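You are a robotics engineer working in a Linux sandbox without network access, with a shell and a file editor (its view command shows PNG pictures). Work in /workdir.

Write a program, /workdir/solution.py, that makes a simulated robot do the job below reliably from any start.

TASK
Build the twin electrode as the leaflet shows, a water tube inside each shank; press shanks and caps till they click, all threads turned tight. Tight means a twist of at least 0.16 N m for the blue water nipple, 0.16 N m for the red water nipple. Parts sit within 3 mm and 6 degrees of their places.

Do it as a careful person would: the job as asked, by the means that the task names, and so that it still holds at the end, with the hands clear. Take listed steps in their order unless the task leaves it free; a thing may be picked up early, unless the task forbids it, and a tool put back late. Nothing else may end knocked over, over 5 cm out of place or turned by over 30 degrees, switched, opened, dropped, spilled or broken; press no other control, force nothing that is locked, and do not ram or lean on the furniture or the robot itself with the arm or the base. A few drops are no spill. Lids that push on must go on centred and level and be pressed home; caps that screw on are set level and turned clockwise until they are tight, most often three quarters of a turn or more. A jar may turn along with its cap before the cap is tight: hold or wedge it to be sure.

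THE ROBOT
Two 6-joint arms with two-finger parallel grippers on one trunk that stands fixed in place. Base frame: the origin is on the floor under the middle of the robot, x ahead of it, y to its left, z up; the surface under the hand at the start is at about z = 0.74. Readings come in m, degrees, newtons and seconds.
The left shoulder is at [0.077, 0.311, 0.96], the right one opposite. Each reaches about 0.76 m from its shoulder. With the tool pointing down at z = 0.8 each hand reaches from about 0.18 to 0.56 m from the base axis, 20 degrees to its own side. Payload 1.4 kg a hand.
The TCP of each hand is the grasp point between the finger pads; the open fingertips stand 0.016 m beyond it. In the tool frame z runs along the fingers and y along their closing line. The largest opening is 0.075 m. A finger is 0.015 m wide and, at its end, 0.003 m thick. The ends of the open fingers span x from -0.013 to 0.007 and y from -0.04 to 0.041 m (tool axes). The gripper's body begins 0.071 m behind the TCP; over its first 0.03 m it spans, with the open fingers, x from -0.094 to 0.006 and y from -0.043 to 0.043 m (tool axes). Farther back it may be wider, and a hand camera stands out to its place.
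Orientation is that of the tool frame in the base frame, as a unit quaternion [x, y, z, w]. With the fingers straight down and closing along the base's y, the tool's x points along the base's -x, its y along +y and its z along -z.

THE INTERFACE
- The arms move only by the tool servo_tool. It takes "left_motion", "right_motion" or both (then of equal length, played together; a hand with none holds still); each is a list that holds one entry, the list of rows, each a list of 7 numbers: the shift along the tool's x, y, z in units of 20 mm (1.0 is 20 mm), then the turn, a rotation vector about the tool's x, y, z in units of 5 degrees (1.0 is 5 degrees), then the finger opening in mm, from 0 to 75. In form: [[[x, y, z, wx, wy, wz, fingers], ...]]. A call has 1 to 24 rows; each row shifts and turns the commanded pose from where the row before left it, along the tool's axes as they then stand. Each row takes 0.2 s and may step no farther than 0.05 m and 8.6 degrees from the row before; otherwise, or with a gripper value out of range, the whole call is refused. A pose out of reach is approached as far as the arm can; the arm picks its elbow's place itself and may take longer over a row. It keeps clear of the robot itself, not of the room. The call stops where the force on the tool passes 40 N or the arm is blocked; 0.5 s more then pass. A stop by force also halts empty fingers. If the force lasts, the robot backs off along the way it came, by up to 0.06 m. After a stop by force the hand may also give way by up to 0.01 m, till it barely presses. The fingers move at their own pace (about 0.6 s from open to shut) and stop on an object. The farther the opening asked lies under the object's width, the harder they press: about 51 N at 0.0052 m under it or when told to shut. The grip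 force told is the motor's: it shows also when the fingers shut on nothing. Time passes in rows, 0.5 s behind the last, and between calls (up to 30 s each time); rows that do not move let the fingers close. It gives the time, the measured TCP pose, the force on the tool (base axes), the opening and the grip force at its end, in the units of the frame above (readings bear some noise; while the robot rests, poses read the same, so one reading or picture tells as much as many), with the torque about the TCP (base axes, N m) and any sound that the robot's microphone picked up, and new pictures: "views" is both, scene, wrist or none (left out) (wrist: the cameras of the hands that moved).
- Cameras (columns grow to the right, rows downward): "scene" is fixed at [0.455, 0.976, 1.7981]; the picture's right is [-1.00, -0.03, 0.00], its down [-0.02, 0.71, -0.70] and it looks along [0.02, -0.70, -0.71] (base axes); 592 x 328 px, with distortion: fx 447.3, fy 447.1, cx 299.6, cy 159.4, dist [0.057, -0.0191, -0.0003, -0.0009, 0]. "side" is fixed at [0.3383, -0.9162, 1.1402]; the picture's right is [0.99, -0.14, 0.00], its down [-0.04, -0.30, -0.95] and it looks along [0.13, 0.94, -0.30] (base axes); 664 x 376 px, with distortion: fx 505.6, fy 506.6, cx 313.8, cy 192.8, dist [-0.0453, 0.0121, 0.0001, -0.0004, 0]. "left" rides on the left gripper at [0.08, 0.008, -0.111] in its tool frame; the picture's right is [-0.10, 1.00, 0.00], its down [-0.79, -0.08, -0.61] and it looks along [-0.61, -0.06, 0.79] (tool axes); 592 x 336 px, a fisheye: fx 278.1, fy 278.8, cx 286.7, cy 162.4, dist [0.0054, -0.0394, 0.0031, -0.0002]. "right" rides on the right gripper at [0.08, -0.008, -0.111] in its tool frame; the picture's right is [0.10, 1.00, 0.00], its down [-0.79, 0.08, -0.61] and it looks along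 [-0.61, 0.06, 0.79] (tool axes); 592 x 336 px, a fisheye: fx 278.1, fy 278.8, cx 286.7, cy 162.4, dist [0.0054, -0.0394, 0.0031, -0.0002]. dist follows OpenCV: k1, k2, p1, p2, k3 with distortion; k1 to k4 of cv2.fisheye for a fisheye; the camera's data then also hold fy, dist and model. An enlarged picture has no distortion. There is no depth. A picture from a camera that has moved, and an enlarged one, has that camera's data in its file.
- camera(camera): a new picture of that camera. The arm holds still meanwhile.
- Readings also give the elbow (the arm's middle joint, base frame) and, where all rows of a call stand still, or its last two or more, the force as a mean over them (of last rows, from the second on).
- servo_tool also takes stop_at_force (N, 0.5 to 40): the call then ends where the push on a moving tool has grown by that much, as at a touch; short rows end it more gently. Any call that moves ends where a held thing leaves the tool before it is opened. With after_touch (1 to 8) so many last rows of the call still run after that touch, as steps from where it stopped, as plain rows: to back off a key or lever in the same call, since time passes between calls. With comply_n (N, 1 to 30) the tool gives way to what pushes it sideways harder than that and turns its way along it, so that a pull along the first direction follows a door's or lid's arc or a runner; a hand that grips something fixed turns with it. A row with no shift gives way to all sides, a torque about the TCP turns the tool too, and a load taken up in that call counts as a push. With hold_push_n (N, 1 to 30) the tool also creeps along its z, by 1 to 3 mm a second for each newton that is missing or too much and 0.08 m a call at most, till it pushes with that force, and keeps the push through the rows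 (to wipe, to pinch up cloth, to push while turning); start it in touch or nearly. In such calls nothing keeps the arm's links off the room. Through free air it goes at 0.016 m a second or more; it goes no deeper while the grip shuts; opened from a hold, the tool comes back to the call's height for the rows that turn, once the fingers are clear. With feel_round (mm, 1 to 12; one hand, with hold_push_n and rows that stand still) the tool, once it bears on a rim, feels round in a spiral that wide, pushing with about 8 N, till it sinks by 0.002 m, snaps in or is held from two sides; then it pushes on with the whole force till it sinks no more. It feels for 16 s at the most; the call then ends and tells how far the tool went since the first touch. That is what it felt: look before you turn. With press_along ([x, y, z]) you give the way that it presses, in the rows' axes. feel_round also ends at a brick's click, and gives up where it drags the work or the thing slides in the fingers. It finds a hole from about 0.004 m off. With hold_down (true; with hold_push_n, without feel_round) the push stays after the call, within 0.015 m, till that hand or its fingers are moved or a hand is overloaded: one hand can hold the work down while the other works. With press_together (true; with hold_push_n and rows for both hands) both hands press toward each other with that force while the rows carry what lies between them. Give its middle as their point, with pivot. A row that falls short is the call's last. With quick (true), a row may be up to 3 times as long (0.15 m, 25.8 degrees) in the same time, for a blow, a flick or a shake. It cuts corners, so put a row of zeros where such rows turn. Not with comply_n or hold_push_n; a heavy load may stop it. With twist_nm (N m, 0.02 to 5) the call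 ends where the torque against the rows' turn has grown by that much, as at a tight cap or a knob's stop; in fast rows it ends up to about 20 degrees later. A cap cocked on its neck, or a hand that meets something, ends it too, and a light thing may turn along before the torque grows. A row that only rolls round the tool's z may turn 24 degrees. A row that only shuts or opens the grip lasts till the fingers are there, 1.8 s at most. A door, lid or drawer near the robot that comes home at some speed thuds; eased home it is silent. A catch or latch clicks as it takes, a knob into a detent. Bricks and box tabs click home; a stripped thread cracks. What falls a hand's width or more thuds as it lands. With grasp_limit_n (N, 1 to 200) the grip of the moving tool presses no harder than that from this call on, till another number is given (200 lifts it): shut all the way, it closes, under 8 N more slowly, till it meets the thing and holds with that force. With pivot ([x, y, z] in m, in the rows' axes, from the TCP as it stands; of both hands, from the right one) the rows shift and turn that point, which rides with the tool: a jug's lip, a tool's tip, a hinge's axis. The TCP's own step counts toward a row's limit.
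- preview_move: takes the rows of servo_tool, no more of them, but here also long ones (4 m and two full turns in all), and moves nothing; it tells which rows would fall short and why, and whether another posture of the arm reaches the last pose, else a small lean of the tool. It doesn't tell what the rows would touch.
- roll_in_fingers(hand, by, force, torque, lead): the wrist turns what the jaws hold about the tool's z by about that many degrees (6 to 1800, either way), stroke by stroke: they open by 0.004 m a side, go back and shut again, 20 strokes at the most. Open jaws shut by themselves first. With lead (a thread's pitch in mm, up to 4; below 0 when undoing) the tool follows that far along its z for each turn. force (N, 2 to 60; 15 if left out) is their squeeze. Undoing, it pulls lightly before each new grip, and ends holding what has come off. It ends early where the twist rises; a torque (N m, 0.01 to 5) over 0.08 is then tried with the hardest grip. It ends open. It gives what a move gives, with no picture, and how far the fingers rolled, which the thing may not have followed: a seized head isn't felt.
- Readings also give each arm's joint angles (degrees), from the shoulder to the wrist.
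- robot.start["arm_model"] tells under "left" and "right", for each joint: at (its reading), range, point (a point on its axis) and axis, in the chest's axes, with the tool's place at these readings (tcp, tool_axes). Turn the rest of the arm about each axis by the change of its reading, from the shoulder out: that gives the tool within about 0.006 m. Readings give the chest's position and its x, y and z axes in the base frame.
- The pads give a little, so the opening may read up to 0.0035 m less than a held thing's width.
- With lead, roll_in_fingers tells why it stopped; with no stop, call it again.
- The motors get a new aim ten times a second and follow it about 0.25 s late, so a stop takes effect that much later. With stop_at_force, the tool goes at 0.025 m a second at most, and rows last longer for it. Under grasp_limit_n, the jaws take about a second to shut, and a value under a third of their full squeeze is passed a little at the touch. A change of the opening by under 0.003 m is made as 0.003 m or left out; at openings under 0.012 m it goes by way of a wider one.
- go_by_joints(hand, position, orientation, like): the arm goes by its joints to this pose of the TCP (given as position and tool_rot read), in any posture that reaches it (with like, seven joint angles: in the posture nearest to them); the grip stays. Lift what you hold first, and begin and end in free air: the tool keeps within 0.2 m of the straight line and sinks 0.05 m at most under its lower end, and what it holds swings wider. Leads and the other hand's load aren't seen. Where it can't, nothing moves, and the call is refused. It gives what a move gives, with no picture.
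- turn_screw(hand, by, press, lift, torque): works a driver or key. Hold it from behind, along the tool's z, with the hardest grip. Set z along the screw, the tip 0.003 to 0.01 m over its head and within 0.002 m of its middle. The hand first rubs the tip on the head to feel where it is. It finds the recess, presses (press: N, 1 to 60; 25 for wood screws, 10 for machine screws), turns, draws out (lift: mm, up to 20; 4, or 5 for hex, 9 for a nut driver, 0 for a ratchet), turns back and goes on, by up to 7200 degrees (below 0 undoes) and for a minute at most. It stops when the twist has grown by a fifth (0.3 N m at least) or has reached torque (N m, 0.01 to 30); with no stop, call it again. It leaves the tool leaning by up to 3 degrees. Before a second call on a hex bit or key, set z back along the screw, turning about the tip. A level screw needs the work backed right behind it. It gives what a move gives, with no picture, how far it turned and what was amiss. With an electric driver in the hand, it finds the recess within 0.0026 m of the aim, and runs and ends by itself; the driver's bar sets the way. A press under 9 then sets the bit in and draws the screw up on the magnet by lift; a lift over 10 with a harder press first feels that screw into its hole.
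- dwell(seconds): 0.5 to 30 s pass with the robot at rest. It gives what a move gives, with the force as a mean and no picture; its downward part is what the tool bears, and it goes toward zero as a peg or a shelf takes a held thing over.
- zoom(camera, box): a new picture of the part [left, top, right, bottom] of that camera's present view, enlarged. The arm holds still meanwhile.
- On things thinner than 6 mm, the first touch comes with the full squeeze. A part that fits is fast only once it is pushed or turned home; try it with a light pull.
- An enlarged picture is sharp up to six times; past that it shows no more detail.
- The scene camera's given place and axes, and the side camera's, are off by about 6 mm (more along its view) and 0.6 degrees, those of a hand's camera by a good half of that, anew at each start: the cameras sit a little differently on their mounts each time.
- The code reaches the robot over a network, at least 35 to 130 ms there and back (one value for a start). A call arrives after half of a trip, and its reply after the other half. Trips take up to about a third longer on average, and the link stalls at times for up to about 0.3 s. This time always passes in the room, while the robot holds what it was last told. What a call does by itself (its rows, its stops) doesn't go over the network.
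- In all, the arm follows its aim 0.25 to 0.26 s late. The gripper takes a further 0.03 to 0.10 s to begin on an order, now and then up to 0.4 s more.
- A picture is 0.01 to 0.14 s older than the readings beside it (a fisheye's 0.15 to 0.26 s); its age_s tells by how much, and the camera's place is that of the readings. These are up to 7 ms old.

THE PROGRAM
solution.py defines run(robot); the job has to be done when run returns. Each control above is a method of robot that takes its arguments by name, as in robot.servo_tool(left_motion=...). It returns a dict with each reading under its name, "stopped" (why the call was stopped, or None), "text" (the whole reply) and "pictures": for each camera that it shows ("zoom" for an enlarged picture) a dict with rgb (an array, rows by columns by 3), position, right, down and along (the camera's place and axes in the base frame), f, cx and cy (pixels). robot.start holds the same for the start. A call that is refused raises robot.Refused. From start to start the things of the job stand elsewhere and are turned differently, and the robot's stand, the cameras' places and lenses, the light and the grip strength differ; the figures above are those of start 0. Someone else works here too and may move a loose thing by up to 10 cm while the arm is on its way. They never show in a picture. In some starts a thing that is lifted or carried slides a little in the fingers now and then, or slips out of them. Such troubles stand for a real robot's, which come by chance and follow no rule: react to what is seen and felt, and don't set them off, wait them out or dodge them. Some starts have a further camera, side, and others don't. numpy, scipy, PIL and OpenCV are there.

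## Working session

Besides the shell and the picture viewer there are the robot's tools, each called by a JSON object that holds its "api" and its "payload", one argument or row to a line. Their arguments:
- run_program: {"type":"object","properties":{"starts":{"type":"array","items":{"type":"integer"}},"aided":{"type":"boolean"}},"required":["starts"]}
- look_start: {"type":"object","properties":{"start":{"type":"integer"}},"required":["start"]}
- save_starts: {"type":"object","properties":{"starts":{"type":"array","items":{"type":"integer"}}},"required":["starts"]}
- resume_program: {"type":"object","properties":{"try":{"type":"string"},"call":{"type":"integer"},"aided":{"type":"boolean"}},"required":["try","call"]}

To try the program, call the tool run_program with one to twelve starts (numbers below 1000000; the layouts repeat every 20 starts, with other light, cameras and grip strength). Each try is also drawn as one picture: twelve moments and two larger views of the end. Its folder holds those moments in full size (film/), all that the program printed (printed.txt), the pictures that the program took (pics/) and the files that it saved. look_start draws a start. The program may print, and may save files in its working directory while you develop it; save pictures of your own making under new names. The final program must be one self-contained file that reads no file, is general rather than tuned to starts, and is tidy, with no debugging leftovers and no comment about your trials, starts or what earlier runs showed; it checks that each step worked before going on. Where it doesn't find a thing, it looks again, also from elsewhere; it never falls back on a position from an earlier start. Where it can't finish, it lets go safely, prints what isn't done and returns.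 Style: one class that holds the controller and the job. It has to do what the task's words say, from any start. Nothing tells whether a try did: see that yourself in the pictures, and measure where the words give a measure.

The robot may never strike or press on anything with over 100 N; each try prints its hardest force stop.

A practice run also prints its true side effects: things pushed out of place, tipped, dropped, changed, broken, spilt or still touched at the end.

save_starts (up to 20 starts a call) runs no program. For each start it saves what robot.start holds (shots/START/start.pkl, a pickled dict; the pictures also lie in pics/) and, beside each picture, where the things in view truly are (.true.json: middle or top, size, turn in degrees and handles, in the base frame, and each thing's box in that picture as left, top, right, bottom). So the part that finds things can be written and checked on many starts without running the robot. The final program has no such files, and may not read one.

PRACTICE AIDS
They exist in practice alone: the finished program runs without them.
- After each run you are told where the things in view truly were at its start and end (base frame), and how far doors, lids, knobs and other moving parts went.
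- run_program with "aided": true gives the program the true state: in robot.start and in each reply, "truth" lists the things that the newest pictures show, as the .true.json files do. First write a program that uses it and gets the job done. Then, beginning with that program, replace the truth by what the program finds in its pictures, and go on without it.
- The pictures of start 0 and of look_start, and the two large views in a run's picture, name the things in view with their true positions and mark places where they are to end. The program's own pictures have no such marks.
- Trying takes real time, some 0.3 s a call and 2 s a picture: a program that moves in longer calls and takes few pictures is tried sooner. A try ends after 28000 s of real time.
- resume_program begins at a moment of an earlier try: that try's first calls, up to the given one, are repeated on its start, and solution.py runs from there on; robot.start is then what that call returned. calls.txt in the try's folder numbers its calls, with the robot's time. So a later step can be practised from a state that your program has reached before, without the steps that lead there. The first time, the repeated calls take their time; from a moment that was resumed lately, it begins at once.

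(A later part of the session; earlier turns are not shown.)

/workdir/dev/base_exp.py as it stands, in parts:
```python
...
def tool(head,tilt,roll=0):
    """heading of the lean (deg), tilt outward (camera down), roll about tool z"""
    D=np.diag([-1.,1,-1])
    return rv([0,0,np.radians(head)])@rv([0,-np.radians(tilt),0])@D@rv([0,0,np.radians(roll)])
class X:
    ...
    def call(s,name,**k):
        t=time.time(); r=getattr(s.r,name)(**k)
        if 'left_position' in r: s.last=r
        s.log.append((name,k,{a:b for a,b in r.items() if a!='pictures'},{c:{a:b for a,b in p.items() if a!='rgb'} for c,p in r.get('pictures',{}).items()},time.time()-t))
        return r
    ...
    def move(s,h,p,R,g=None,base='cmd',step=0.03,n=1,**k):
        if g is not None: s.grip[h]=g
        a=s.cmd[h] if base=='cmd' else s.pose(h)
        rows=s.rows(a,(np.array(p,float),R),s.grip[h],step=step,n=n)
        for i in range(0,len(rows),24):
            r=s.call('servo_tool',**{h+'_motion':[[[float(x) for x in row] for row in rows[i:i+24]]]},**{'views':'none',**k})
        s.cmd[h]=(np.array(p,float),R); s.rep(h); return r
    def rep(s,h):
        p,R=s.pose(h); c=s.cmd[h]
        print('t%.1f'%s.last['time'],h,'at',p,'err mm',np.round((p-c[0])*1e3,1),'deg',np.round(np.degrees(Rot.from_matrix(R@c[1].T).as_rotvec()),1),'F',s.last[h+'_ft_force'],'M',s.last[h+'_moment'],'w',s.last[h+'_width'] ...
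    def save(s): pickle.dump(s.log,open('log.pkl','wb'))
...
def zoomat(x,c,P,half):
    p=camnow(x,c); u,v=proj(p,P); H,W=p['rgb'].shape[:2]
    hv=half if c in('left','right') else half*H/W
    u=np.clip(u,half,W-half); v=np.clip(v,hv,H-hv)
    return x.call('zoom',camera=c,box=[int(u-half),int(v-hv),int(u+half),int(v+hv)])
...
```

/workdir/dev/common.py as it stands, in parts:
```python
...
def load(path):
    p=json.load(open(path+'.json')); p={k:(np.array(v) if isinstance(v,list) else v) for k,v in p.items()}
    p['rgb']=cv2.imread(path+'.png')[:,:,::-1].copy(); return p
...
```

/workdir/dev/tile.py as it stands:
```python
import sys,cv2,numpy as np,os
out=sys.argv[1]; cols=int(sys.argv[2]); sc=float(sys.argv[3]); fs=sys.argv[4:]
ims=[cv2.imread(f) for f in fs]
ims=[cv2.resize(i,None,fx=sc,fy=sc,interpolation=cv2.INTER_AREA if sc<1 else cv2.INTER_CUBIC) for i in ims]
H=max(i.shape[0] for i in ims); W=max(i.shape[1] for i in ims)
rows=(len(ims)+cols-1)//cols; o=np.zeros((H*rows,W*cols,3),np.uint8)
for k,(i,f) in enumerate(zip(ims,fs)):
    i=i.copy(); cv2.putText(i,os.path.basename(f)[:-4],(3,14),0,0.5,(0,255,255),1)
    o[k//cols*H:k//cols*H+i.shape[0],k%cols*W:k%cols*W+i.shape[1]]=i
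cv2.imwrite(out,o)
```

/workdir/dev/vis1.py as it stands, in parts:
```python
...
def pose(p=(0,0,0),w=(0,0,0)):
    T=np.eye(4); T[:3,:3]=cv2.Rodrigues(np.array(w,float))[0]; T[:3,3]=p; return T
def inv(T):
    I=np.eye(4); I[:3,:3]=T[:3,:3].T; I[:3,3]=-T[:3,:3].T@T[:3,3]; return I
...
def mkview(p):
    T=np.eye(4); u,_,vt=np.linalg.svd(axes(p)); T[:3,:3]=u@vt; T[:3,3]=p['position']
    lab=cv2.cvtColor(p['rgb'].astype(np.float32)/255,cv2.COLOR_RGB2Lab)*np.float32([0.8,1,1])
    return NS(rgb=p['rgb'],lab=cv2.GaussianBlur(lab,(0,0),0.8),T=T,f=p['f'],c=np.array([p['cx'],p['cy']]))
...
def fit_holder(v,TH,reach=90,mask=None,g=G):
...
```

{"api": "run_program", "payload": {
  "starts": [0,1,9,12]
}}

```text
start 0: the program ran to its end; ended at 118 s after 102 calls; force stops 0; side effects: none; picture: runs/005_start0/film.png
truly, at the start (base frame, m): long water tube middle [0.417, 0.211, 0.791], turned -100.0 degrees; spatter sleeve middle [0.367, 0.345, 0.752], turned -39.0 degrees; short water tube middle [0.601, -0.274, 0.779], turned -83.0 degrees; spatter sleeve middle [0.44, -0.18, 0.752], turned -46.0 degrees; long shank middle [0.651, 0.148, 0.752], turned 164.0 degrees; welding cap middle [0.633, 0.402, 0.748], turned 121.0 degrees; blue water nipple middle [0.567, 0.334, 0.753], turned -104.0 degrees; blue dust cap middle [0.498, 0.275, 0.75], turned -81.0 degrees; short shank middle [0.517, -0.164, 0.752], turned 148.0 degrees; welding cap middle [0.556, -0.353, 0.748], turned -149.0 degrees; red water nipple middle [0.669, -0.158, 0.753], turned -173.0 degrees; red dust cap middle [0.346, -0.24, 0.75], turned -51.0 degrees; long shank block middle [0.417, 0.211, 0.75], turned -100.0 degrees
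truly, at the end (base frame, m): long water tube middle [0.417, 0.211, 0.791], turned -100.0 degrees; spatter sleeve middle [0.367, 0.345, 0.752], turned -39.0 degrees; short water tube middle [0.601, -0.274, 0.779], turned -83.0 degrees; spatter sleeve middle [0.44, -0.18, 0.752], turned -46.0 degrees; long shank middle [0.651, 0.148, 0.752], turned 164.0 degrees; welding cap middle [0.633, 0.402, 0.748], turned 121.0 degrees; blue water nipple middle [0.567, 0.334, 0.753], turned -104.0 degrees; blue dust cap middle [0.498, 0.275, 0.75], turned -81.0 degrees; short shank middle [0.517, -0.164, 0.752], turned 148.0 degrees; welding cap middle [0.556, -0.353, 0.748], turned -149.0 degrees; red water nipple middle [0.669, -0.158, 0.753], turned -173.0 degrees; red dust cap middle [0.346, -0.24, 0.75], turned -51.0 degrees; long shank block middle [0.417, 0.211, 0.75], turned -100.0 degrees

start 1: the program ran to its end; ended at 117 s after 102 calls; force stops 0; side effects: none; picture: runs/005_start1/film.png
truly, at the start (base frame, m): long water tube middle [0.416, 0.303, 0.791], turned -86.0 degrees; spatter sleeve middle [0.571, 0.399, 0.752], turned -146.0 degrees; short water tube middle [0.471, -0.079, 0.779], turned -96.0 degrees; spatter sleeve middle [0.544, -0.211, 0.752], turned 13.0 degrees; long shank middle [0.583, 0.063, 0.752], turned 94.0 degrees; welding cap middle [0.656, 0.406, 0.748], turned 83.0 degrees; blue water nipple middle [0.433, 0.132, 0.753], turned 179.0 degrees; blue dust cap middle [0.475, 0.37, 0.75], turned -38.0 degrees; short shank middle [0.66, -0.019, 0.752], turned -23.0 degrees; welding cap middle [0.44, -0.346, 0.748], turned 144.0 degrees; red water nipple middle [0.655, -0.156, 0.753], turned -155.0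 degrees; red dust cap middle [0.558, -0.163, 0.75], turned 90.0 degrees; short shank block middle [0.471, -0.079, 0.75], turned -96.0 degrees; long shank block middle [0.416, 0.303, 0.75], turned -86.0 degrees
truly, at the end (base frame, m): long water tube middle [0.416, 0.303, 0.791], turned -86.0 degrees; spatter sleeve middle [0.571, 0.399, 0.752], turned -146.0 degrees; short water tube middle [0.471, -0.079, 0.779], turned -96.0 degrees; spatter sleeve middle [0.544, -0.211, 0.752], turned 13.0 degrees; long shank middle [0.583, 0.063, 0.752], turned 94.0 degrees; welding cap middle [0.656, 0.406, 0.748], turned 83.0 degrees; blue water nipple middle [0.433, 0.132, 0.753], turned 179.0 degrees; blue dust cap middle [0.475, 0.37, 0.75], turned -38.0 degrees; short shank middle [0.66, -0.019, 0.752], turned -23.0 degrees; welding cap middle [0.44, -0.346, 0.748], turned 144.0 degrees; red water nipple middle [0.655, -0.156, 0.753], turned -155.0 degrees; red dust cap middle [0.558, -0.163, 0.75], turned 90.0 degrees; long shank block middle [0.416, 0.303, 0.75], turned -86.0 degrees

start 9: the program ran to its end; ended at 113 s after 102 calls; force stops 0; side effects: none; picture: runs/005_start9/film.png
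truly, at the start (base frame, m): long water tube middle [0.564, 0.319, 0.791], turned -95.0 degrees; spatter sleeve middle [0.425, 0.328, 0.752], turned 39.0 degrees; short water tube middle [0.474, -0.209, 0.779], turned -59.0 degrees; spatter sleeve middle [0.411, 0.057, 0.752], turned 90.0 degrees; long shank middle [0.349, 0.059, 0.752], turned -86.0 degrees; welding cap middle [0.605, 0.191, 0.748], turned -69.0 degrees; blue water nipple middle [0.349, -0.011, 0.753], turned -60.0 degrees; blue dust cap middle [0.533, 0.22, 0.75], turned -131.0 degrees; short shank middle [0.383, -0.364, 0.752], turned -151.0 degrees; welding cap middle [0.594, -0.175, 0.748], turned 80.0 degrees; red water nipple middle [0.33, -0.36, 0.753], turned 124.0 degrees; red dust cap middle [0.43, -0.05, 0.75], turned -121.0 degrees; short shank block middle [0.474, -0.209, 0.75], turned -59.0 degrees; long shank block middle [0.564, 0.319, 0.75], turned -95.0 degrees
truly, at the end (base frame, m): long water tube middle [0.564, 0.319, 0.791], turned -95.0 degrees; spatter sleeve middle [0.425, 0.328, 0.752], turned 39.0 degrees; short water tube middle [0.474, -0.209, 0.779], turned -59.0 degrees; spatter sleeve middle [0.411, 0.057, 0.752], turned 90.0 degrees; long shank middle [0.349, 0.059, 0.752], turned -86.0 degrees; welding cap middle [0.605, 0.191, 0.748], turned -69.0 degrees; blue water nipple middle [0.349, -0.011, 0.753], turned -60.0 degrees; blue dust cap middle [0.533, 0.22, 0.75], turned -131.0 degrees; short shank middle [0.383, -0.364, 0.752], turned -151.0 degrees; welding cap middle [0.594, -0.175, 0.748], turned 80.0 degrees; red water nipple middle [0.33, -0.36, 0.753], turned 124.0 degrees; red dust cap middle [0.43, -0.05, 0.75], turned -121.0 degrees; short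 shank block middle [0.474, -0.209, 0.75], turned -59.0 degrees; long shank block middle [0.564, 0.319, 0.75], turned -95.0 degrees

start 12: the program ran to its end; ended at 129 s after 102 calls; force stops 0; side effects: none; picture: runs/005_start12/film.png
truly, at the start (base frame, m): long water tube middle [0.414, 0.242, 0.791], turned -98.0 degrees; spatter sleeve middle [0.424, 0.137, 0.752], turned 96.0 degrees; short water tube middle [0.561, -0.195, 0.779], turned -80.0 degrees; spatter sleeve middle [0.597, -0.294, 0.752], turned 22.0 degrees; long shank middle [0.358, 0.134, 0.752], turned 19.0 degrees; welding cap middle [0.429, 0.311, 0.748], turned -103.0 degrees; blue water nipple middle [0.531, 0.423, 0.753], turned -119.0 degrees; blue dust cap middle [0.658, 0.139, 0.75], turned 100.0 degrees; short shank middle [0.676, -0.035, 0.752], turned -28.0 degrees; welding cap middle [0.341, 0.014, 0.748], turned -57.0 degrees; red water nipple middle [0.423, 0.027, 0.753], turned -142.0 degrees; red dust cap middle [0.637, 0.101, 0.75], turned 69.0 degrees; long shank block middle [0.414, 0.242, 0.75], turned -98.0 degrees; short shank block middle [0.561, -0.195, 0.75], turned -80.0 degrees
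truly, at the end (base frame, m): long water tube middle [0.414, 0.242, 0.791], turned -98.0 degrees; spatter sleeve middle [0.424, 0.137, 0.752], turned 96.0 degrees; short water tube middle [0.561, -0.195, 0.779], turned -80.0 degrees; spatter sleeve middle [0.597, -0.294, 0.752], turned 22.0 degrees; long shank middle [0.358, 0.134, 0.752], turned 19.0 degrees; welding cap middle [0.429, 0.311, 0.748], turned -103.0 degrees; blue water nipple middle [0.531, 0.423, 0.753], turned -119.0 degrees; blue dust cap middle [0.658, 0.139, 0.75], turned 100.0 degrees; short shank middle [0.676, -0.035, 0.752], turned -28.0 degrees; welding cap middle [0.341, 0.014, 0.748], turned -57.0 degrees; red water nipple middle [0.423, 0.027, 0.753], turned -142.0 degrees; red dust cap middle [0.637, 0.101, 0.75], turned 69.0 degrees; long shank block middle [0.414, 0.242, 0.75], turned -98.0 degrees
```

```bash
cd /workdir; ls runs
```

```text
002_start0
003_start0
004_start0
005_start0
005_start1
005_start12
005_start9
```

```bash
cd /workdir/dev; sed -i 's/^G=dict.*/G=dict(H=.048,L=.115,W=.03,C=.004,PL=.139,PW=.045,PH=.008,y1=.033,y2=.09,r1=.009,r2=.0063,ri=.0142,ro=.018,lw=.018,lz0=.0267,lz1=.0407)/' vis1.py
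cat > cal1.py <<'EOF'
from vis1 import *
import sys
H=pickle.load(open('holders.pkl','rb')); out={}
for s in map(int,sys.argv[1:]):
    d=f'/workdir/runs/005_start{s}/'; log=pickle.load(open(d+'log.pkl','rb')); fs=sorted(glob.glob(d+'pics/*zoom.png')); k=0; rec=[]
    TH=pose([*H[s][0],.74]); last=None; prev=None
    for name,arg,r,pics,t in log:
        if name=='servo_tool': prev=last
        if name!='zoom': last=r; continue
        v=mkview(load(fs[k][:-4])); k+=1; c=arg['camera']
        M,sc,q,e=fit_holder(v,TH)
        rec.append(dict(cam=c,M=M,T=v.T,q=q,sc=sc,read=last,prev=prev,file=fs[k-1]))
    print(s,[round(r['q'],2) for r in rec])
    pickle.dump(rec,open(f'cal_{s}.pkl','wb'))
EOF
export OMP_NUM_THREADS=1; (python3 cal1.py 0 1 & python3 cal1.py 9 12; wait) | sed 's/np.float64//g'
cat > cal2.py <<'EOF'
from vis1 import *
from scipy.optimize import least_squares
import sys
def fk(h,q,dq=None):
    s=-1 if h=='left' else 1; q=np.radians(np.array(q)[[0,1,3,4,5,6]]); a=np.array([s*q[0],q[1],q[2],q[3],s*(q[4]-np.pi/2),s*q[5]])
    if dq is not None: a=a+dq
    T=pose([.06,-.3*s,.96],[0,0,a[0]])@pose([.02,0,0],[0,a[1],0])@pose([0,0,.264],[0,a[2],0])@pose([-.06,0,.245],[0,a[3],0])@pose([0,0,.074],[a[4],0,0])@pose([0,0,0],[0,0,a[5]])@pose([.044,0,.1663])
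    return T,a
def err(A,B): return np.r_[(A[:3,3]-B[:3,3])*1e3,np.degrees(Rot.from_matrix(A[:3,:3]@B[:3,:3].T).as_rotvec())]
if __name__=='__main__':
  for s in (0,1,9,12):
    rec=pickle.load(open(f'cal_{s}.pkl','rb')); r=rec[0]; THs=r['T']@r['M']; r=rec[1]; TH2=r['T']@r['M']; print('==',s,THs[:3,3],TH2[:3,3],err(THs,np.eye(4))[3:],err(TH2,np.eye(4))[3:])
    rec=[r for r in rec[2:] if r['q']>0.4]
    for r in rec:
        h=r['cam']; r['Tt'],r['a']=fk(h,r['read'][h+'_joint angles']); r['mount']=inv(r['Tt'])@r['T']
    def res(x,raw=False):
        TH=pose([x[0],x[1],.74],[0,0,x[2]]); o=[]
        for r in rec:
            y=x[3:15] if r['cam']=='left' else x[15:27]
            T=fk(r['cam'],r['read'][r['cam']+'_joint angles'],y[:6])[0]@r['mount']@pose(y[6:9],y[9:12])
            o.append(err(TH@inv(r['M']),T))
        o=np.array(o)
        if raw: return o
        return np.r_[(o/[1,1,1,.3,.3,.3]).ravel(),x[3:]/np.tile([.04]*6+[.003]*3+[.006]*3,2)]
    x=least_squares(res,np.r_[THs[:2,3],np.zeros(25)],loss='soft_l1').x
    print('holder',x[:2],np.degrees(x[2]))
    for y in(x[3:15],x[15:]): print('dq',np.degrees(y[:6]).round(2),'cam',(y[6:9]*1e3).round(1),np.degrees(y[9:]).round(2))
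    o=res(x,True); print('rms',np.sqrt((o**2).mean(0)).round(2))
    if s==0:
        for r,e in zip(rec,o): print(r['cam'][0],np.degrees(r['a']).round(0),e.round(1),round(r['q'],2))
EOF
python3 cal2.py
```

```text
9 [(0.9), (0.94), (0.89), (0.89), (0.92), (0.88), (0.91), (0.97), (0.92), (0.84), (0.86), (0.84), (0.67), (0.92), (0.92), (0.86), (0.92), (0.94), (0.88), (0.96), (0.76), (0.93), (0.86), (0.89), (0.91), (0.98), (0.94), (0.76), (0.94), (0.91), (0.96), (0.96), (0.96), (0.95)]
12 [(0.86), (0.97), (0.86), (0.89), (0.6), (0.93), (0.85), (0.92), (0.96), (0.88), (0.89), (0.88), (0.88), (0.75), (0.9), (0.92), (0.86), (0.85), (0.85), (0.96), (0.99), (0.77), (0.97), (0.94), (0.73), (0.93), (0.92), (0.9), (0.95), (0.88), (0.77), (0.81), (0.85), (0.64)]
0 [(0.89), (0.91), (0.91), (0.93), (0.93), (0.91), (0.93), (0.91), (0.89), (0.83), (0.93), (0.77), (0.93), (0.87), (0.92), (0.92), (0.96), (0.78), (0.93), (0.95), (0.85), (0.77), (0.9), (0.86), (0.96), (0.86), (0.83), (0.83), (0.76), (0.74), (0.93), (0.94), (0.85), (0.95)]
1 [(0.97), (0.91), (0.98), (0.86), (0.91), (0.78), (0.6), (0.93), (0.93), (0.79), (0.88), (0.94), (0.85), (0.95), (0.91), (0.88), (0.87), (0.94), (0.88), (0.96), (0.9), (0.92), (0.86), (0.87), (0.89), (0.94), (0.92), (0.98), (0.95), (0.83), (0.88), (0.87), (0.79), (0.93)]
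== 0 [ 0.5312 -0.0001  0.7374] [ 0.5214 -0.0016  0.7431] [-0.1509 -0.3518 -0.1486] [ 0.0122 -0.0201  0.0772]
holder [ 0.5201 -0.0018] -0.15321234326808392
dq [-0.38  0.57  0.29  0.18 -0.12  2.57] cam [-1.4 -1.9  0.6] [-0.07  0.03  0.12]
dq [-0.26  0.37  0.8   1.06  0.36  0.34] cam [ 2.2 -1.  -1.1] [-0.32 -0.21 -0.22]
rms [0.66 0.76 0.86 0.14 0.13 0.17]
l [-46.  16. 114.   9. -23. -16.] [ 0.6  1.  -0.8  0.1  0.  -0.4] 0.91
l [-45.  46.  54.  70. -18. -55.] [-1.3 -0.9 -0.4  0.1  0.1 -0.1] 0.93
l [-40.  21. 100.  28.  -3.   4.] [-0.  -0.8  0.2  0.1  0.1 -0.3] 0.93
l [-29.  20. 102.  27.  -2.  -3.] [-0.3 -0.  -0.1 -0.1 -0.1 -0.2] 0.91
l [-31.  40.  57.  68.  -7. -16.] [ 0.2  1.1  0.5 -0.3  0.1  0. ] 0.93
l [-39.  41.  54.  69.   3.  17.] [ 1.3 -0.   0.5  0.1  0.2  0.2] 0.91
l [-22.  28. 101.  11.  22.  15.] [-0.2  0.2  0.3  0.2 -0.2 -0.1] 0.89
l [-28.  48.  49.  73.  16.  55.] [-0.2  0.4  1.3  0.  -0.1  0.3] 0.83
l [-20.  43.  55.  73.  29.  74.] [-1.9 -0.8  2.6  0.2 -0.3  0.1] 0.93
l [-30.  49.  53.  63.  14.  38.] [ 0.5  1.  -0.4 -0.1 -0.1  0.1] 0.77
l [-46.  38.  74.  63. -22. -83.] [ 0.2 -1.1 -0.6  0.1  0.   0.3] 0.93
l [-22.  33.  75.  46.   9.  26.] [-0.4 -0.6  0.7 -0.2  0.1 -0.1] 0.87
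l [-32.  51.  51.  70.   4.  28.] [ 1.   0.   0.1 -0.2  0.1  0.2] 0.92
l [-41.  24.  98.  32.  -8. -18.] [ 0.8  1.2 -0.7 -0.1  0.1 -0.2] 0.92
l [-48.  53.  48.  69. -34. -72.] [-0.  -0.2 -2.5  0.2 -0.1  0.3] 0.96
l [-32.  50.  39.  79.  13.  36.] [-1.  -0.9 -0.4 -0.1 -0.1 -0. ] 0.78
r [38. 50. 51. 62. -0. -4.] [ 0.  -0.4  0.2 -0.1  0.1 -0.1] 0.93
r [43. 52. 37. 78. 23. 67.] [-0.6  0.5 -0.6 -0.2  0.1 -0. ] 0.95
r [ 17.  13. 116.   5. -17. -22.] [-0.4  0.9 -0.2 -0.  -0.1  0.2] 0.85
r [ 29.  37.  72.  56.  -2. -20.] [ 0.6  0.   0.4  0.1 -0.  -0. ] 0.77
r [31. 50. 54. 58. -1.  4.] [ 0.1 -0.7  0.1  0.1 -0.  -0. ] 0.9
r [ 10.  14. 122.  -5. -34. -41.] [-0.3  0.1 -0.1  0.  -0.1  0.1] 0.86
r [33. 46. 54. 62. 11. 37.] [-0.   0.   0.7  0.   0.1 -0.1] 0.96
r [33. 49. 42. 75.  2. -3.] [ 0.2 -1.7 -0.3  0.2  0.1 -0. ] 0.86
r [35. 47. 50. 73.  1.  2.] [ 0.7 -1.2 -0.5  0.1  0.  -0. ] 0.83
r [ 25.  48.  50.  69.  -1. -13.] [-0.3  0.9  0.   0.1  0.1  0.1] 0.83
r [  9.  48.  56.  75. -43. -89.] [-0.9 -0.1  1.7 -0.1 -0.5  0.1] 0.76
r [  9.  38.  71.  62. -46. -79.] [ 0.3  0.5  0.4  0.  -0.1  0.2] 0.74
r [34. 58. 34. 79. 12. 56.] [-0.4  0.3 -0.2 -0.1 -0.  -0.2] 0.93
r [40. 22. 92. 36.  3.  4.] [ 0.3 -0.8  0.4 -0.1  0.   0. ] 0.94
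r [44. 56. 43. 73. 11. 48.] [ 0.7  0.8 -0.3 -0.2 -0.  -0.2] 0.85
r [44. 57. 41. 73. 22. 62.] [-0.   0.9 -0.9 -0.2 -0.1 -0.2] 0.95
== 1 [0.5064 0.1039 0.7309] [0.5206 0.1096 0.7502] [0.0213 0.1674 0.5296] [ 0.3093 -0.1992  0.4604]
holder [0.5288 0.1156] 1.3626977423264155
dq [ 1.86  0.54  0.49 -0.56  0.71  4.28] cam [ 1.8  0.3 -4.9] [-0.38 -0.16 -0.11]
dq [ 1.2   0.28  0.61 -3.5  -0.44  1.98] cam [ 3.1 -3.3  0. ] [-0.   -0.01 -0.04]
rms [1.71 0.75 1.97 0.24 0.6  0.19]
== 9 [0.5251 0.0539 0.7459] [0.5324 0.0488 0.7413] [0.1682 0.0092 0.3558] [-0.2092 -0.485   0.0762]
holder [0.5292 0.0353] -1.8480305428610837
dq [-1.05  0.22  0.4  -2.95  0.85 -2.43] cam [ 2.5  1.1 -1.4] [-0.11 -0.2  -0.37]
dq [-2.17  0.48  0.57  1.57  0.26  0.19] cam [ 4.1 -1.8  4.5] [-0.09  0.66  0.18]
rms [1.61 0.88 1.11 0.16 0.45 0.15]
== 12 [0.5184 0.0376 0.7419] [0.5296 0.045  0.7541] [-0.6094  0.5729 -0.0494] [ 0.077  -0.44   -0.1685]
holder [0.521  0.0425] -0.5782627295063734
dq [ 0.14  0.04  1.13 -0.85  2.1  -1.86] cam [-0.8 -3.2 -1.5] [-0.11 -0.11 -0.1 ]
dq [-1.22  0.26  0.9   2.05  0.25 -1.92] cam [ 1.1 -2.2  6.2] [-0.17  0.13  0.02]
rms [2.82 2.64 2.22 0.31 0.93 0.19]
```

```bash
cd /workdir/dev; cat > cal3.py <<'EOF'
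from cal2 import *
def frames(h,a):
    s=-1 if h=='left' else 1
    L=[([.06,-.3*s,.96],2),([.02,0,0],1),([0,0,.264],1),([-.06,0,.245],1),([0,0,.074],0),([0,0,0],2)]
    T=np.eye(4); F=[]
    for (p,k),x in zip(L,a): T=T@pose(p,np.eye(3)[k]*x); F.append((T[:3,3].copy(),T[:3,k].copy(),T))
    return F
def torques(h,a,com=(0.005,0,.075)):
    F=frames(h,a); ms=[(1,1.4,(0,0,.13)),(2,1.0,(-.05,0,.12)),(3,.45,(0,0,.06)),(5,1.0,com)]
    t=np.zeros(6)
    for j,m,c in ms:
        P=app(F[j][2],np.array(c,float))
        for i in range(j+1): t[i]+=np.cross(P-F[i][0],[0,0,-9.81*m])@F[i][1]
    return t
for s in (0,1,9,12):
    rec=pickle.load(open(f'cal_{s}.pkl','rb')); r=rec[0]; THs=r['T']@r['M']
    rec=[r for r in rec[2:] if r['q']>0.4]
    for r in rec:
        h=r['cam']; r['Tt'],r['a']=fk(h,r['read'][h+'_joint angles']); r['mount']=inv(r['Tt'])@r['T']; r['tau']=torques(h,r['a'])
    n=12+5+3
    def res(x,raw=False):
        TH=pose([x[0],x[1],.74],[0,0,x[2]]); o=[]
        for r in rec:
            y=x[3:3+n] if r['cam']=='left' else x[3+n:]
            dq=y[:6].copy(); dq[1:]+=y[12:17]*r['tau'][1:]/[5,5,1,1,.1]; dq[3:]+=y[17:20]*np.tanh(r['tau'][3:]/[.1,.1,.01])
            T=fk(r['cam'],r['read'][r['cam']+'_joint angles'],dq)[0]@r['mount']@pose(y[6:9],y[9:12])
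            o.append(err(TH@inv(r['M']),T))
        o=np.array(o)
        if raw: return o
        return np.r_[(o/[1,1,1,.3,.3,.3]).ravel(),x[3:]/np.tile([.04]*6+[.003]*3+[.006]*3+[.02]*8,2)]
    x=least_squares(res,np.r_[THs[:2,3],np.zeros(1+2*n)],loss='soft_l1').x
    print('holder',x[:2],np.degrees(x[2]))
    for y in(x[3:3+n],x[3+n:]): print('dq',np.degrees(y[:6]).round(2),'cam',(y[6:9]*1e3).round(1),np.degrees(y[9:12]).round(2),'k',np.degrees(y[12:17]).round(2),'b',np.degrees(y[17:]).round(2))
    o=res(x,True); print('rms',np.sqrt((o**2).mean(0)).round(2))
    if s==12:
        for r,e in sorted(zip(rec,o),key=lambda a:(a[0]['cam'],a[0]['tau'][3])): print(r['cam'][0],np.degrees(r['a']).round(0),r['tau'][1:].round(2),e.round(1),round(r['q'],2))
EOF
python3 cal3.py
```

```text
holder [ 0.52   -0.0021] -0.17004575292732127
dq [-0.41  0.66  0.19  0.11 -0.12  2.55] cam [-1.4 -1.8  0.7] [-0.15  0.03  0.13] k [-0.02  0.03  0.05 -0.24 -0.03] b [ 0.11  0.14 -0.2 ]
dq [-0.29 -0.02  0.72  1.02  0.31  0.33] cam [ 2.2 -1.3 -1.2] [-0.24 -0.22 -0.22] k [0.14 0.11 0.14 0.49 0.  ] b [-0.05 -0.26 -0.03]
rms [0.67 0.72 0.85 0.14 0.13 0.15]
holder [0.5284 0.1156] 1.3282164431041437
dq [ 1.84  0.09  0.07 -0.7   0.67  4.27] cam [ 1.8  0.7 -5.5] [-0.26 -0.21 -0.14] k [ 0.21  0.63 -0.44 -1.39  0.02] b [ 0.13  0.36 -0.11]
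dq [ 1.22  0.25  0.47 -2.95 -0.42  1.98] cam [ 3.3 -3.1 -0. ] [-0.04 -0.03 -0.05] k [ 0.    0.21 -0.15  0.2  -0.02] b [-0.47  0.01  0.13]
rms [1.7  0.77 1.92 0.19 0.57 0.19]
holder [0.5289 0.0362] -1.7603137138229443
dq [-0.98 -0.16  0.49 -2.89  0.85 -2.45] cam [ 2.6  1.  -1.3] [-0.2  -0.21 -0.37] k [ 0.14  0.09 -0.13 -0.04 -0.01] b [ 0.03  0.17 -0.11]
dq [-2.06  0.7  -0.14  1.41  0.17  0.14] cam [ 4.  -1.6  4.9] [-0.24  0.55  0.16] k [-0.07  0.57 -0.09  0.98 -0.03] b [ 0.38 -0.07 -0.03]
rms [1.6  0.87 1.04 0.12 0.45 0.15]
holder [0.5208 0.0438] -0.5571195262959987
dq [ 0.25 -0.42  0.88 -0.75  2.14 -1.77] cam [-0.7 -3.4 -1.2] [-0.25 -0.1  -0.09] k [ 0.17  0.41 -0.07 -0.09  0.01] b [ 0.01  0.24 -0.06]
dq [-1.11  0.7   0.65  1.63  0.27 -1.82] cam [ 1.3 -1.6  6.2] [-0.22  0.11  0.01] k [-0.15  0.17 -0.14  0.53  0.02] b [ 0.48 -0.06 -0.09]
rms [2.76 2.71 2.23 0.3  0.92 0.17]
l [-32.  56.  39.  85.  -1. -63.] [11.48  4.75 -0.   -0.03  0.  ] [-0.3 -0.7 -0.9  0.   0.1  0. ] 0.85
l [-36.  42.  68.  66.  -7. -67.] [10.34  4.95  0.11  0.04  0.  ] [ 1.4  0.1 -0.6  0.   0.1  0.2] 0.92
l [-35.  51.  48.  72.  10.  51.] [11.39  5.05  0.23 -0.09 -0.  ] [13.6 -4.4 10.8  1.3  4.9  0.4] 0.6
l [-25.  45.  56.  70.  16.  56.] [10.85  5.07  0.23 -0.16  0.  ] [ 3.9 -0.1  2.9  0.1  1.5  0.4] 0.75
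l [-42.  40.  65.  66. -18. -54.] [10.36  5.1   0.25  0.18 -0.  ] [-0.4 -1.2 -0.9  0.1  0.1  0.1] 0.89
l [-17.  40.  60.  71.  29.  76.] [10.25  5.08  0.26 -0.31 -0.  ] [-3.9  0.4  3.2 -0.1 -0.8  0.1] 0.9
l [-25.  63.  26.  78.   9.  23.] [12.23  4.98  0.35 -0.09  0.  ] [-1.6 -0.4 -0.3 -0.2 -0.  -0.1] 0.88
l [-28.  36.  63.  65.  -6. -15.] [10.04  5.23  0.41  0.07 -0.  ] [ 0.2  1.7 -0.3 -0.2 -0.1 -0. ] 0.96
l [-28.  45.  60.  60.  13.  39.] [11.02  5.26  0.41 -0.13  0.  ] [-1.4 -0.7 -0.  -0.2 -0.2 -0.1] 0.86
l [-36.  36.  62.  65.   4.  18.] [10.02  5.26  0.45 -0.03 -0.  ] [-1.7  1.  -0.6 -0.1 -0.2  0.1] 0.88
l [-26.  18. 106.  26.  -1.  -3.] [7.91 5.46 0.83 0.01 0.  ] [ 0.3 -0.1 -0.  -0.  -0.2 -0.3] 0.92
l [-37.  17. 104.  26.  -2.   5.] [ 7.96  5.56  0.88  0.03 -0.  ] [ 0.2  0.9 -0.3 -0.1 -0.  -0.1] 0.93
l [-13.  11. 126.   7.  42.  46.] [ 6.64  5.03  0.88 -0.38 -0.  ] [ 0.4  0.3 -0.4 -0.3 -0.4 -0.2] 0.89
l [-48.  10. 119.  13. -19. -21.] [ 6.95  5.46  1.    0.18 -0.  ] [-0.   0.  -0.1  0.2  0.1 -0.1] 0.85
l [-43.  13. 119.   8. -23. -15.] [ 7.21  5.43  1.06  0.21 -0.01] [-0.  -0.  -0.3  0.1  0.  -0. ] 0.86
l [-39.   6. 120.  12.  -5. -15.] [6.48 5.67 1.11 0.03 0.01] [ 0.4  1.3  0.8  0.1  0.1 -0.3] 0.88
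r [27. 49. 45. 77. -2. -1.] [11.12  4.96  0.2   0.03 -0.  ] [ 1.2  0.   0.5  0.1 -0.1 -0.1] 0.77
r [47. 60. 28. 82. 10. 60.] [11.92  4.87  0.26 -0.08 -0.  ] [ 0.  -0.8 -0.9 -0.1 -0.  -0.2] 0.85
r [55. 38. 73. 58. 35. 64.] [10.1   5.11  0.28 -0.38  0.  ] [ 0.3  1.  -0.9 -0.1  0.1 -0.2] 0.9
r [48. 58. 31. 80. 14. 37.] [11.79  4.93  0.31 -0.14  0.  ] [-2.6  0.3 -0.6 -0.2  0.1  0. ] 0.92
r [ 23.  54.  42.  73. -26. -78.] [11.66  5.1   0.32  0.28  0.01] [-0.3  0.   1.4 -0.   0.2  0. ] 0.97
r [ 32.  42.  65.  60.  -1. -20.] [10.66  5.18  0.33  0.    0.  ] [ 1.2 -0.4  0.2  0.1 -0.  -0.1] 0.81
r [41. 58. 36. 70.  0. -5.] [12.12  5.19  0.44 -0.    0.  ] [-1.9 -0.7 -0.3 -0.   0.1  0.2] 0.95
r [53. 23. 93. 48. 39. 71.] [ 8.42  5.23  0.44 -0.41 -0.  ] [-0.2  0.5  0.1 -0.   0.   0. ] 0.93
r [39. 52. 52. 60. 17. 39.] [11.67  5.29  0.45 -0.17  0.  ] [ 0.3  0.3  0.3 -0.   0.1 -0.1] 0.99
r [34. 57. 41. 64. -1.  3.] [12.13  5.28  0.47  0.01 -0.  ] [ 0.6 -1.2  0.4  0.   0.2 -0.1] 0.85
r [ 27.  48.  49.  65.  -7. -26.] [11.35  5.3   0.51  0.07  0.  ] [-1.5  1.6  1.5 -0.1 -0.1  0. ] 0.73
r [ 34.  29.  91.  38.  -4. -17.] [9.21 5.33 0.61 0.04 0.  ] [ 0.5  0.2 -0.5  0.1 -0.2  0.3] 0.96
r [43. 24. 99. 31. 13. 10.] [ 8.63  5.37  0.72 -0.14  0.01] [ 1.  -0.6 -1.   0.1 -0.1  0. ] 0.77
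r [ 36.  16. 102.  26.   0. -12.] [ 8.03  5.72  0.97 -0.01  0.01] [ 0.1 -1.3 -0.9  0.2 -0.1  0.2] 0.94
r [ 20.  16. 113.   7. -17. -22.] [7.85 5.67 1.17 0.14 0.  ] [ 0.  -0.4 -0.4  0.2 -0.1  0.2] 0.88
r [ 13.  16. 120.  -4. -33. -40.] [7.6  5.41 1.19 0.25 0.01] [-0.8 14.1  3.3 -0.7  0.1 -0.1] 0.64
```

```bash
cd /workdir
cat dev/base_exp.py > solution.py; cat >> solution.py <<'EOF'
def run(robot):
    x=X(robot); rep=x.rep; x.rep=lambda h:None
    x.move('right',[0.30,-0.42,0.90],tool(0,0))
    x.move('left',[0.25,0.42,1.0],tool(0,0))
    h='right'
    for head,g in((0,75),(90,75),(90,0),(90,30),(0,0)):
        x.move(h,[0.36,-0.22,0.88],tool(head,0),g=g,n=6); x.call('dwell',seconds=.5); rep(h)
        zoomat(x,'side',[0.36,-0.22,0.97],210)
        if head==90: zoomat(x,'side',[0.36,-0.22,0.90],90); zoomat(x,h,x.pose(h)[0],130)
    for tilt in(10,25,42,-35):
        P=np.array([0.45,-0.33,0.79]) if tilt>0 else np.array([0.36,-0.36,0.79])
        R=tool(0 if tilt>0 else 60,tilt)
        x.move(h,P+[0,0,.08],R); x.move(h,P,R); print('tilt',tilt); rep(h)
        x.move(h,P-[0,0,.025],R,n=5); rep(h)
        for d in(.03,.035,.04,.05,.06,.07):
            r=x.move(h,P-[0,0,d],R,n=3); x.call('dwell',seconds=.5); rep(h)
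            if r['stopped'] or x.last[h+'_ft_force'][2]>25: break
        zoomat(x,'side',P,170)
        x.move(h,P+[0,0,.08],R)
    x.save()
EOF
```

```text
(no output)
```

{"api": "run_program", "payload": {
  "starts": [0],
  "aided": true
}}

```text
start 0: the program ran to its end; ended at 98 s after 87 calls; force stops 0; side effects: none; picture: runs/006_start0/film.png
truly, at the start (base frame, m): long water tube middle [0.417, 0.211, 0.791], turned -100.0 degrees; spatter sleeve middle [0.367, 0.345, 0.752], turned -39.0 degrees; short water tube middle [0.601, -0.274, 0.779], turned -83.0 degrees; spatter sleeve middle [0.44, -0.18, 0.752], turned -46.0 degrees; long shank middle [0.651, 0.148, 0.752], turned 164.0 degrees; welding cap middle [0.633, 0.402, 0.748], turned 121.0 degrees; blue water nipple middle [0.567, 0.334, 0.753], turned -104.0 degrees; blue dust cap middle [0.498, 0.275, 0.75], turned -81.0 degrees; short shank middle [0.517, -0.164, 0.752], turned 148.0 degrees; welding cap middle [0.556, -0.353, 0.748], turned -149.0 degrees; red water nipple middle [0.669, -0.158, 0.753], turned -173.0 degrees; red dust cap middle [0.346, -0.24, 0.75], turned -51.0 degrees; long shank block middle [0.417, 0.211, 0.75], turned -100.0 degrees
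truly, at the end (base frame, m): long water tube middle [0.417, 0.211, 0.791], turned -100.0 degrees; spatter sleeve middle [0.367, 0.345, 0.752], turned -39.0 degrees; short water tube middle [0.601, -0.274, 0.779], turned -83.0 degrees; spatter sleeve middle [0.44, -0.18, 0.752], turned -46.0 degrees; long shank middle [0.651, 0.148, 0.752], turned 164.0 degrees; welding cap middle [0.633, 0.402, 0.748], turned 121.0 degrees; blue water nipple middle [0.567, 0.334, 0.753], turned -104.0 degrees; blue dust cap middle [0.498, 0.275, 0.75], turned -81.0 degrees; short shank middle [0.517, -0.164, 0.752], turned 148.0 degrees; welding cap middle [0.556, -0.353, 0.748], turned -149.0 degrees; red water nipple middle [0.669, -0.158, 0.753], turned -173.0 degrees; red dust cap middle [0.346, -0.24, 0.75], turned -51.0 degrees; short shank block middle [0.601, -0.274, 0.75], turned -83.0 degrees; long shank block middle [0.417, 0.211, 0.75], turned -100.0 degrees
ght at [ 0.4516 -0.3292  0.7931] err mm [1.6 0.8 3.1] deg [-0.3 -0.5  0.2] F [1.7, 0.3, 2.1] M [-0.04, 0.09, 0.0] w 0.0 q [-5.2, 21.5, 0.0, 136.8, -20.7, 86.6, -4.3] 
t65.2 right at [ 0.4504 -0.3295  0.7673] err mm [0.4 0.5 2.3] deg [-0.3 -0.2  0.2] F [-1.2, 0.5, 0.7] M [-0.01, -0.01, 0.03] w 0.0 q [-5.3, 27.1, 0.0, 137.5, -26.7, 86.5, -4.3] 
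t67.5 right at [ 0.4509 -0.33    0.7626] err mm [0.9 0.  2.6] deg [-0.3 -0.3  0.1] F [0.0, 0.3, 1.2] M [0.02, 0.04, 0.0] w 0.0 q [-5.4, 28.2, 0.0, 137.6, -27.9, 86.5, -4.3] 
t69.8 right at [ 0.4512 -0.3298  0.7608] err mm [1.2 0.2 5.8] deg [-0.3 -0.3  0.1] F [-2.5, 0.1, 4.8] M [-0.03, 0.11, 0.01] w 0.0 q [-5.4, 28.6, 0.0, 137.6, -28.4, 86.5, -4.3] 
t72.0 right at [ 0.4512 -0.33    0.7603] err mm [ 1.2  0.  10.3] deg [-0.3 -0.5  0.1] F [-5.8, -0.5, 12.1] M [-0.01, 0.16, -0.03] w 0.0 q [-5.4, 28.7, 0.0, 137.6, -28.6, 86.5, -4.3] 
t74.3 right at [ 0.4511 -0.33    0.7591] err mm [ 1.1  0.  19.1] deg [-0.3 -0.5  0.1] F [-13.4, 2.0, 26.0] M [-0.01, 0.33, -0.01] w 0.0 q [-5.4, 29.0, 0.0, 137.7, -29.1, 86.5, -4.3] 
tilt -35
t80.7 right at [ 0.3616 -0.3593  0.7928] err mm [1.6 0.7 2.8] deg [ 0.3 -0.4 -0.4] F [-0.7, 1.6, 1.6] M [0.01, 0.06, 0.01] w 0.0 q [8.3, 46.7, 0.0, 98.8, 57.6, 116.4, -45.8] 
t82.3 right at [ 0.3597 -0.3592  0.7678] err mm [-0.3  0.8  2.8] deg [ 0.2  0.  -0.2] F [-2.6, -0.4, 2.0] M [0.0, 0.06, 0.01] w 0.0 q [8.3, 50.5, 0.0, 99.1, 53.9, 116.4, -45.8] 
t84.6 right at [ 0.3596 -0.3595  0.7624] err mm [-0.4  0.5  2.4] deg [ 0.2 -0.  -0.4] F [-1.0, -0.8, -0.3] M [-0.01, 0.01, -0.01] w 0.0 q [8.3, 51.3, 0.0, 99.1, 53.2, 116.4, -45.8] 
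t86.9 right at [ 0.3594 -0.3594  0.7571] err mm [-0.6  0.6  2.1] deg [ 0.2 -0.  -0.4] F [-1.2, -0.6, 0.0] M [0.01, 0.01, -0.01] w 0.0 q [8.3, 52.2, 0.0, 99.0, 52.4, 116.4, -45.8] 
t89.2 right at [ 0.3591 -0.3594  0.755 ] err mm [-0.9  0.6  5. ] deg [ 0.2  0.2 -0.3] F [-1.7, -0.7, 2.3] M [0.11, -0.08, -0.02] w 0.0 q [8.3, 52.5, 0.0, 99.0, 52.2, 116.4, -45.8] 
t91.5 right at [ 0.359  -0.3605  0.7543] err mm [-1.  -0.5 14.3] deg [-0.6  0.7  0.2] F [-1.7, 0.5, 5.8] M [0.1, 0.0, -0.01] w 0.0 q [8.5, 53.3, 0.0, 98.4, 52.8, 117.2, -45.8] 
t93.7 right at [ 0.3595 -0.3605  0.7531] err mm [-0.5 -0.5 23.1] deg [-1.6  1.5  0.8] F [-1.9, 2.1, 9.0] M [0.09, 0.0, 0.0] w 0.0 q [8.8, 54.3, 0.0, 97.6, 53.5, 118.0, -45.7] 
t96.0 right at [ 0.36   -0.3604  0.7526] err mm [ 0.  -0.4 32.6] deg [-1.7  1.9  0.9] F [-5.6, 1.2, 15.7] M [1.22, -1.03, 0.38] w 0.0 q [8.9, 54.7, 0.0, 97.1, 53.9, 118.2, -45.6]
```

```bash
cd /workdir; d=$(ls -d runs/* | tail -1); head -24 $d/printed.txt; cd $d/pics; ls *zoom.png | tr '\n' ' '; python3 /workdir/dev/tile.py /workdir/dev/t.png 3 1 $(ls *zoom.png | sed -n '1p;2p;3p;5p;6p;11p;13p;14p;15p')
```

```text
t5.6 right at [ 0.3601 -0.2191  0.8809] err mm [0.1 0.9 0.9] deg [ 0.5 -0.3  0.1] F [-1.0, 0.4, -0.3] M [0.03, -0.04, 0.04] w 0.075 q [13.0, 20.8, 0.0, 102.7, 56.0, 89.6, 12.9] 
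t10.1 right at [ 0.3601 -0.2208  0.8787] err mm [ 0.1 -0.8 -1.3] deg [-0.2  0.3 -0.4] F [0.9, 0.0, -0.4] M [0.0, 0.01, -0.01] w 0.075 q [22.3, 15.9, 0.0, 110.0, 54.4, 90.0, -67.2] 
t13.7 right at [ 0.3593 -0.2203  0.8789] err mm [-0.7 -0.3 -1.1] deg [-0.1  0.2 -0.3] F [0.0, 1.3, -0.5] M [0.01, 0.02, 0.02] w 0.0 q [22.4, 15.7, 0.0, 110.2, 54.3, 90.0, -67.3] 
t17.0 right at [ 0.3601 -0.2204  0.8789] err mm [ 0.1 -0.4 -1.1] deg [0.  0.2 0. ] F [0.8, -0.3, -0.5] M [0.01, 0.03, 0.0] w 0.03 q [22.4, 15.7, 0.0, 110.2, 54.2, 90.0, -67.6] 
t21.6 right at [ 0.3605 -0.2185  0.8797] err mm [ 0.5  1.5 -0.3] deg [-0.1  0.1  0.5] F [0.4, 0.9, 0.2] M [-0.01, 0.01, 0.04] w 0.0 q [13.4, 21.6, 0.0, 102.0, 56.5, 90.0, 12.9] 
tilt 10
t24.5 right at [ 0.4529 -0.3311  0.7926] err mm [ 2.9 -1.1  2.6] deg [-0.1 -0.6 -0.1] F [4.3, -0.3, -0.6] M [-0.02, 0.06, -0.05] w 0.0 q [-4.3, 37.2, 0.0, 98.6, 33.7, 89.3, -4.2] 
t26.1 right at [ 0.4524 -0.331   0.768 ] err mm [ 2.4 -1.   3. ] deg [-0.1 -0.6 -0.1] F [1.6, 0.3, 0.6] M [-0.03, 0.06, -0.05] w 0.0 q [-4.3, 40.1, 0.0, 100.1, 29.4, 89.3, -4.2] 
t28.3 right at [ 0.4515 -0.3306  0.7625] err mm [ 1.5 -0.6  2.5] deg [-0.1 -0.4 -0.1] F [-0.2, 0.3, 0.3] M [-0.01, 0.04, 0.0] w 0.0 q [-4.3, 40.7, 0.0, 100.5, 28.4, 89.3, -4.2] 
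t30.6 right at [ 0.4511 -0.3302  0.7575] err mm [ 1.1 -0.2  2.5] deg [-0.1 -0.3 -0. ] F [0.4, -0.1, 2.1] M [-0.01, 0.02, -0.02] w 0.0 q [-4.2, 41.4, 0.0, 100.7, 27.6, 89.3, -4.1] 
t32.9 right at [ 0.4511 -0.3304  0.7572] err mm [ 1.1 -0.4  7.2] deg [-0.1 -0.3 -0.1] F [-1.2, 1.3, 3.0] M [-0.02, 0.02, 0.0] w 0.0 q [-4.3, 41.4, 0.0, 100.7, 27.5, 89.3, -4.2] 
t35.2 right at [ 0.4508 -0.3307  0.7563] err mm [ 0.8 -0.7 16.3] deg [-0.1 -0.3 -0. ] F [-2.4, 0.6, 9.1] M [-0.07, 0.02, 0.03] w 0.0 q [-4.3, 41.5, 0.0, 100.7, 27.4, 89.3, -4.2] 
t37.4 right at [ 0.4511 -0.3301  0.7557] err mm [ 1.1 -0.1 25.7] deg [-0.1 -0.3 -0. ] F [-4.8, 0.8, 14.2] M [-0.04, 0.09, -0.04] w 0.0 q [-4.2, 41.6, 0.0, 100.7, 27.3, 89.3, -4.2] 
t39.7 right at [ 0.4514 -0.3303  0.7547] err mm [ 1.4 -0.3 34.7] deg [-0.1  0.  -0. ] F [-5.2, 0.4, 19.8] M [0.01, 0.1, -0.02] w 0.0 q [-4.2, 42.0, 0.0, 100.3, 27.7, 89.3, -4.2] 
tilt 25
t44.0 right at [ 0.451  -0.3301  0.7928] err mm [ 1.  -0.1  2.8] deg [-0.2 -0.3 -0. ] F [0.1, 1.0, 2.1] M [0.0, 0.08, -0.05] w 0.0 q [-4.7, 27.0, 0.0, 118.1, 9.7, 88.2, -4.3] 
t45.6 right at [ 0.4511 -0.3302  0.7676] err mm [ 1.1 -0.2  2.6] deg [-0.2 -0.2 -0. ] F [1.6, 0.3, -0.4] M [0.0, 0.06, -0.05] w 0.0 q [-4.7, 31.0, 0.0, 119.2, 4.7, 88.2, -4.3] 
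t47.9 right at [ 0.4515 -0.3299  0.7632] err mm [1.5 0.1 3.2] deg [-0.2 -0.3 -0. ] F [0.2, 0.5, 0.9] M [-0.03, 0.03, -0.02] w 0.0 q [-4.7, 31.7, 0.0, 119.3, 3.7, 88.2, -4.3] 
t50.1 right at [ 0.4518 -0.3299  0.7597] err mm [1.8 0.1 4.7] deg [-0.2 -0.3 -0. ] F [-1.5, 0.9, 3.8] M [0.03, 0.04, -0.03] w 0.0 q [-4.7, 32.3, 0.0, 119.4, 3.0, 88.2, -4.3] 
t52.4 right at [ 0.4518 -0.33    0.7593] err mm [1.8 0.  9.3] deg [-0.2 -0.4 -0. ] F [-1.3, 0.4, 6.0] M [-0.01, 0.07, -0.02] w 0.0 q [-4.7, 32.4, 0.0, 119.4, 2.9, 88.2, -4.3] 
t54.7 right at [ 0.4517 -0.33    0.7582] err mm [ 1.7  0.  18.2] deg [-0.2 -0.3 -0. ] F [-6.6, 0.8, 14.0] M [-0.02, 0.12, 0.03] w 0.0 q [-4.6, 32.5, 0.0, 119.5, 2.7, 88.2, -4.3] 
t57.0 right at [ 0.4518 -0.3302  0.7574] err mm [ 1.8 -0.2 27.4] deg [-0.2 -0.3 -0. ] F [-9.6, 0.6, 21.8] M [-0.02, 0.12, 0.03] w 0.0 q [-4.7, 32.7, 0.0, 119.5, 2.5, 88.2, -4.3] 
t59.4 right at [ 0.4518 -0.3302  0.7565] err mm [ 1.8 -0.2 36.5] deg [-0.2 -0.3 -0. ] F [-13.8, 1.1, 29.3] M [-0.03, 0.18, 0.02] w 0.0 q [-4.7, 32.9, 0.0, 119.4, 2.5, 88.2, -4.3] 
tilt 42
006_zoom.png 009_zoom.png 010_zoom.png 011_zoom.png 015_zoom.png 016_zoom.png 017_zoom.png 020_zoom.png 021_zoom.png 022_zoom.png 026_zoom.png 045_zoom.png 066_zoom.png 081_zoom.png 102_zoom.png 
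```

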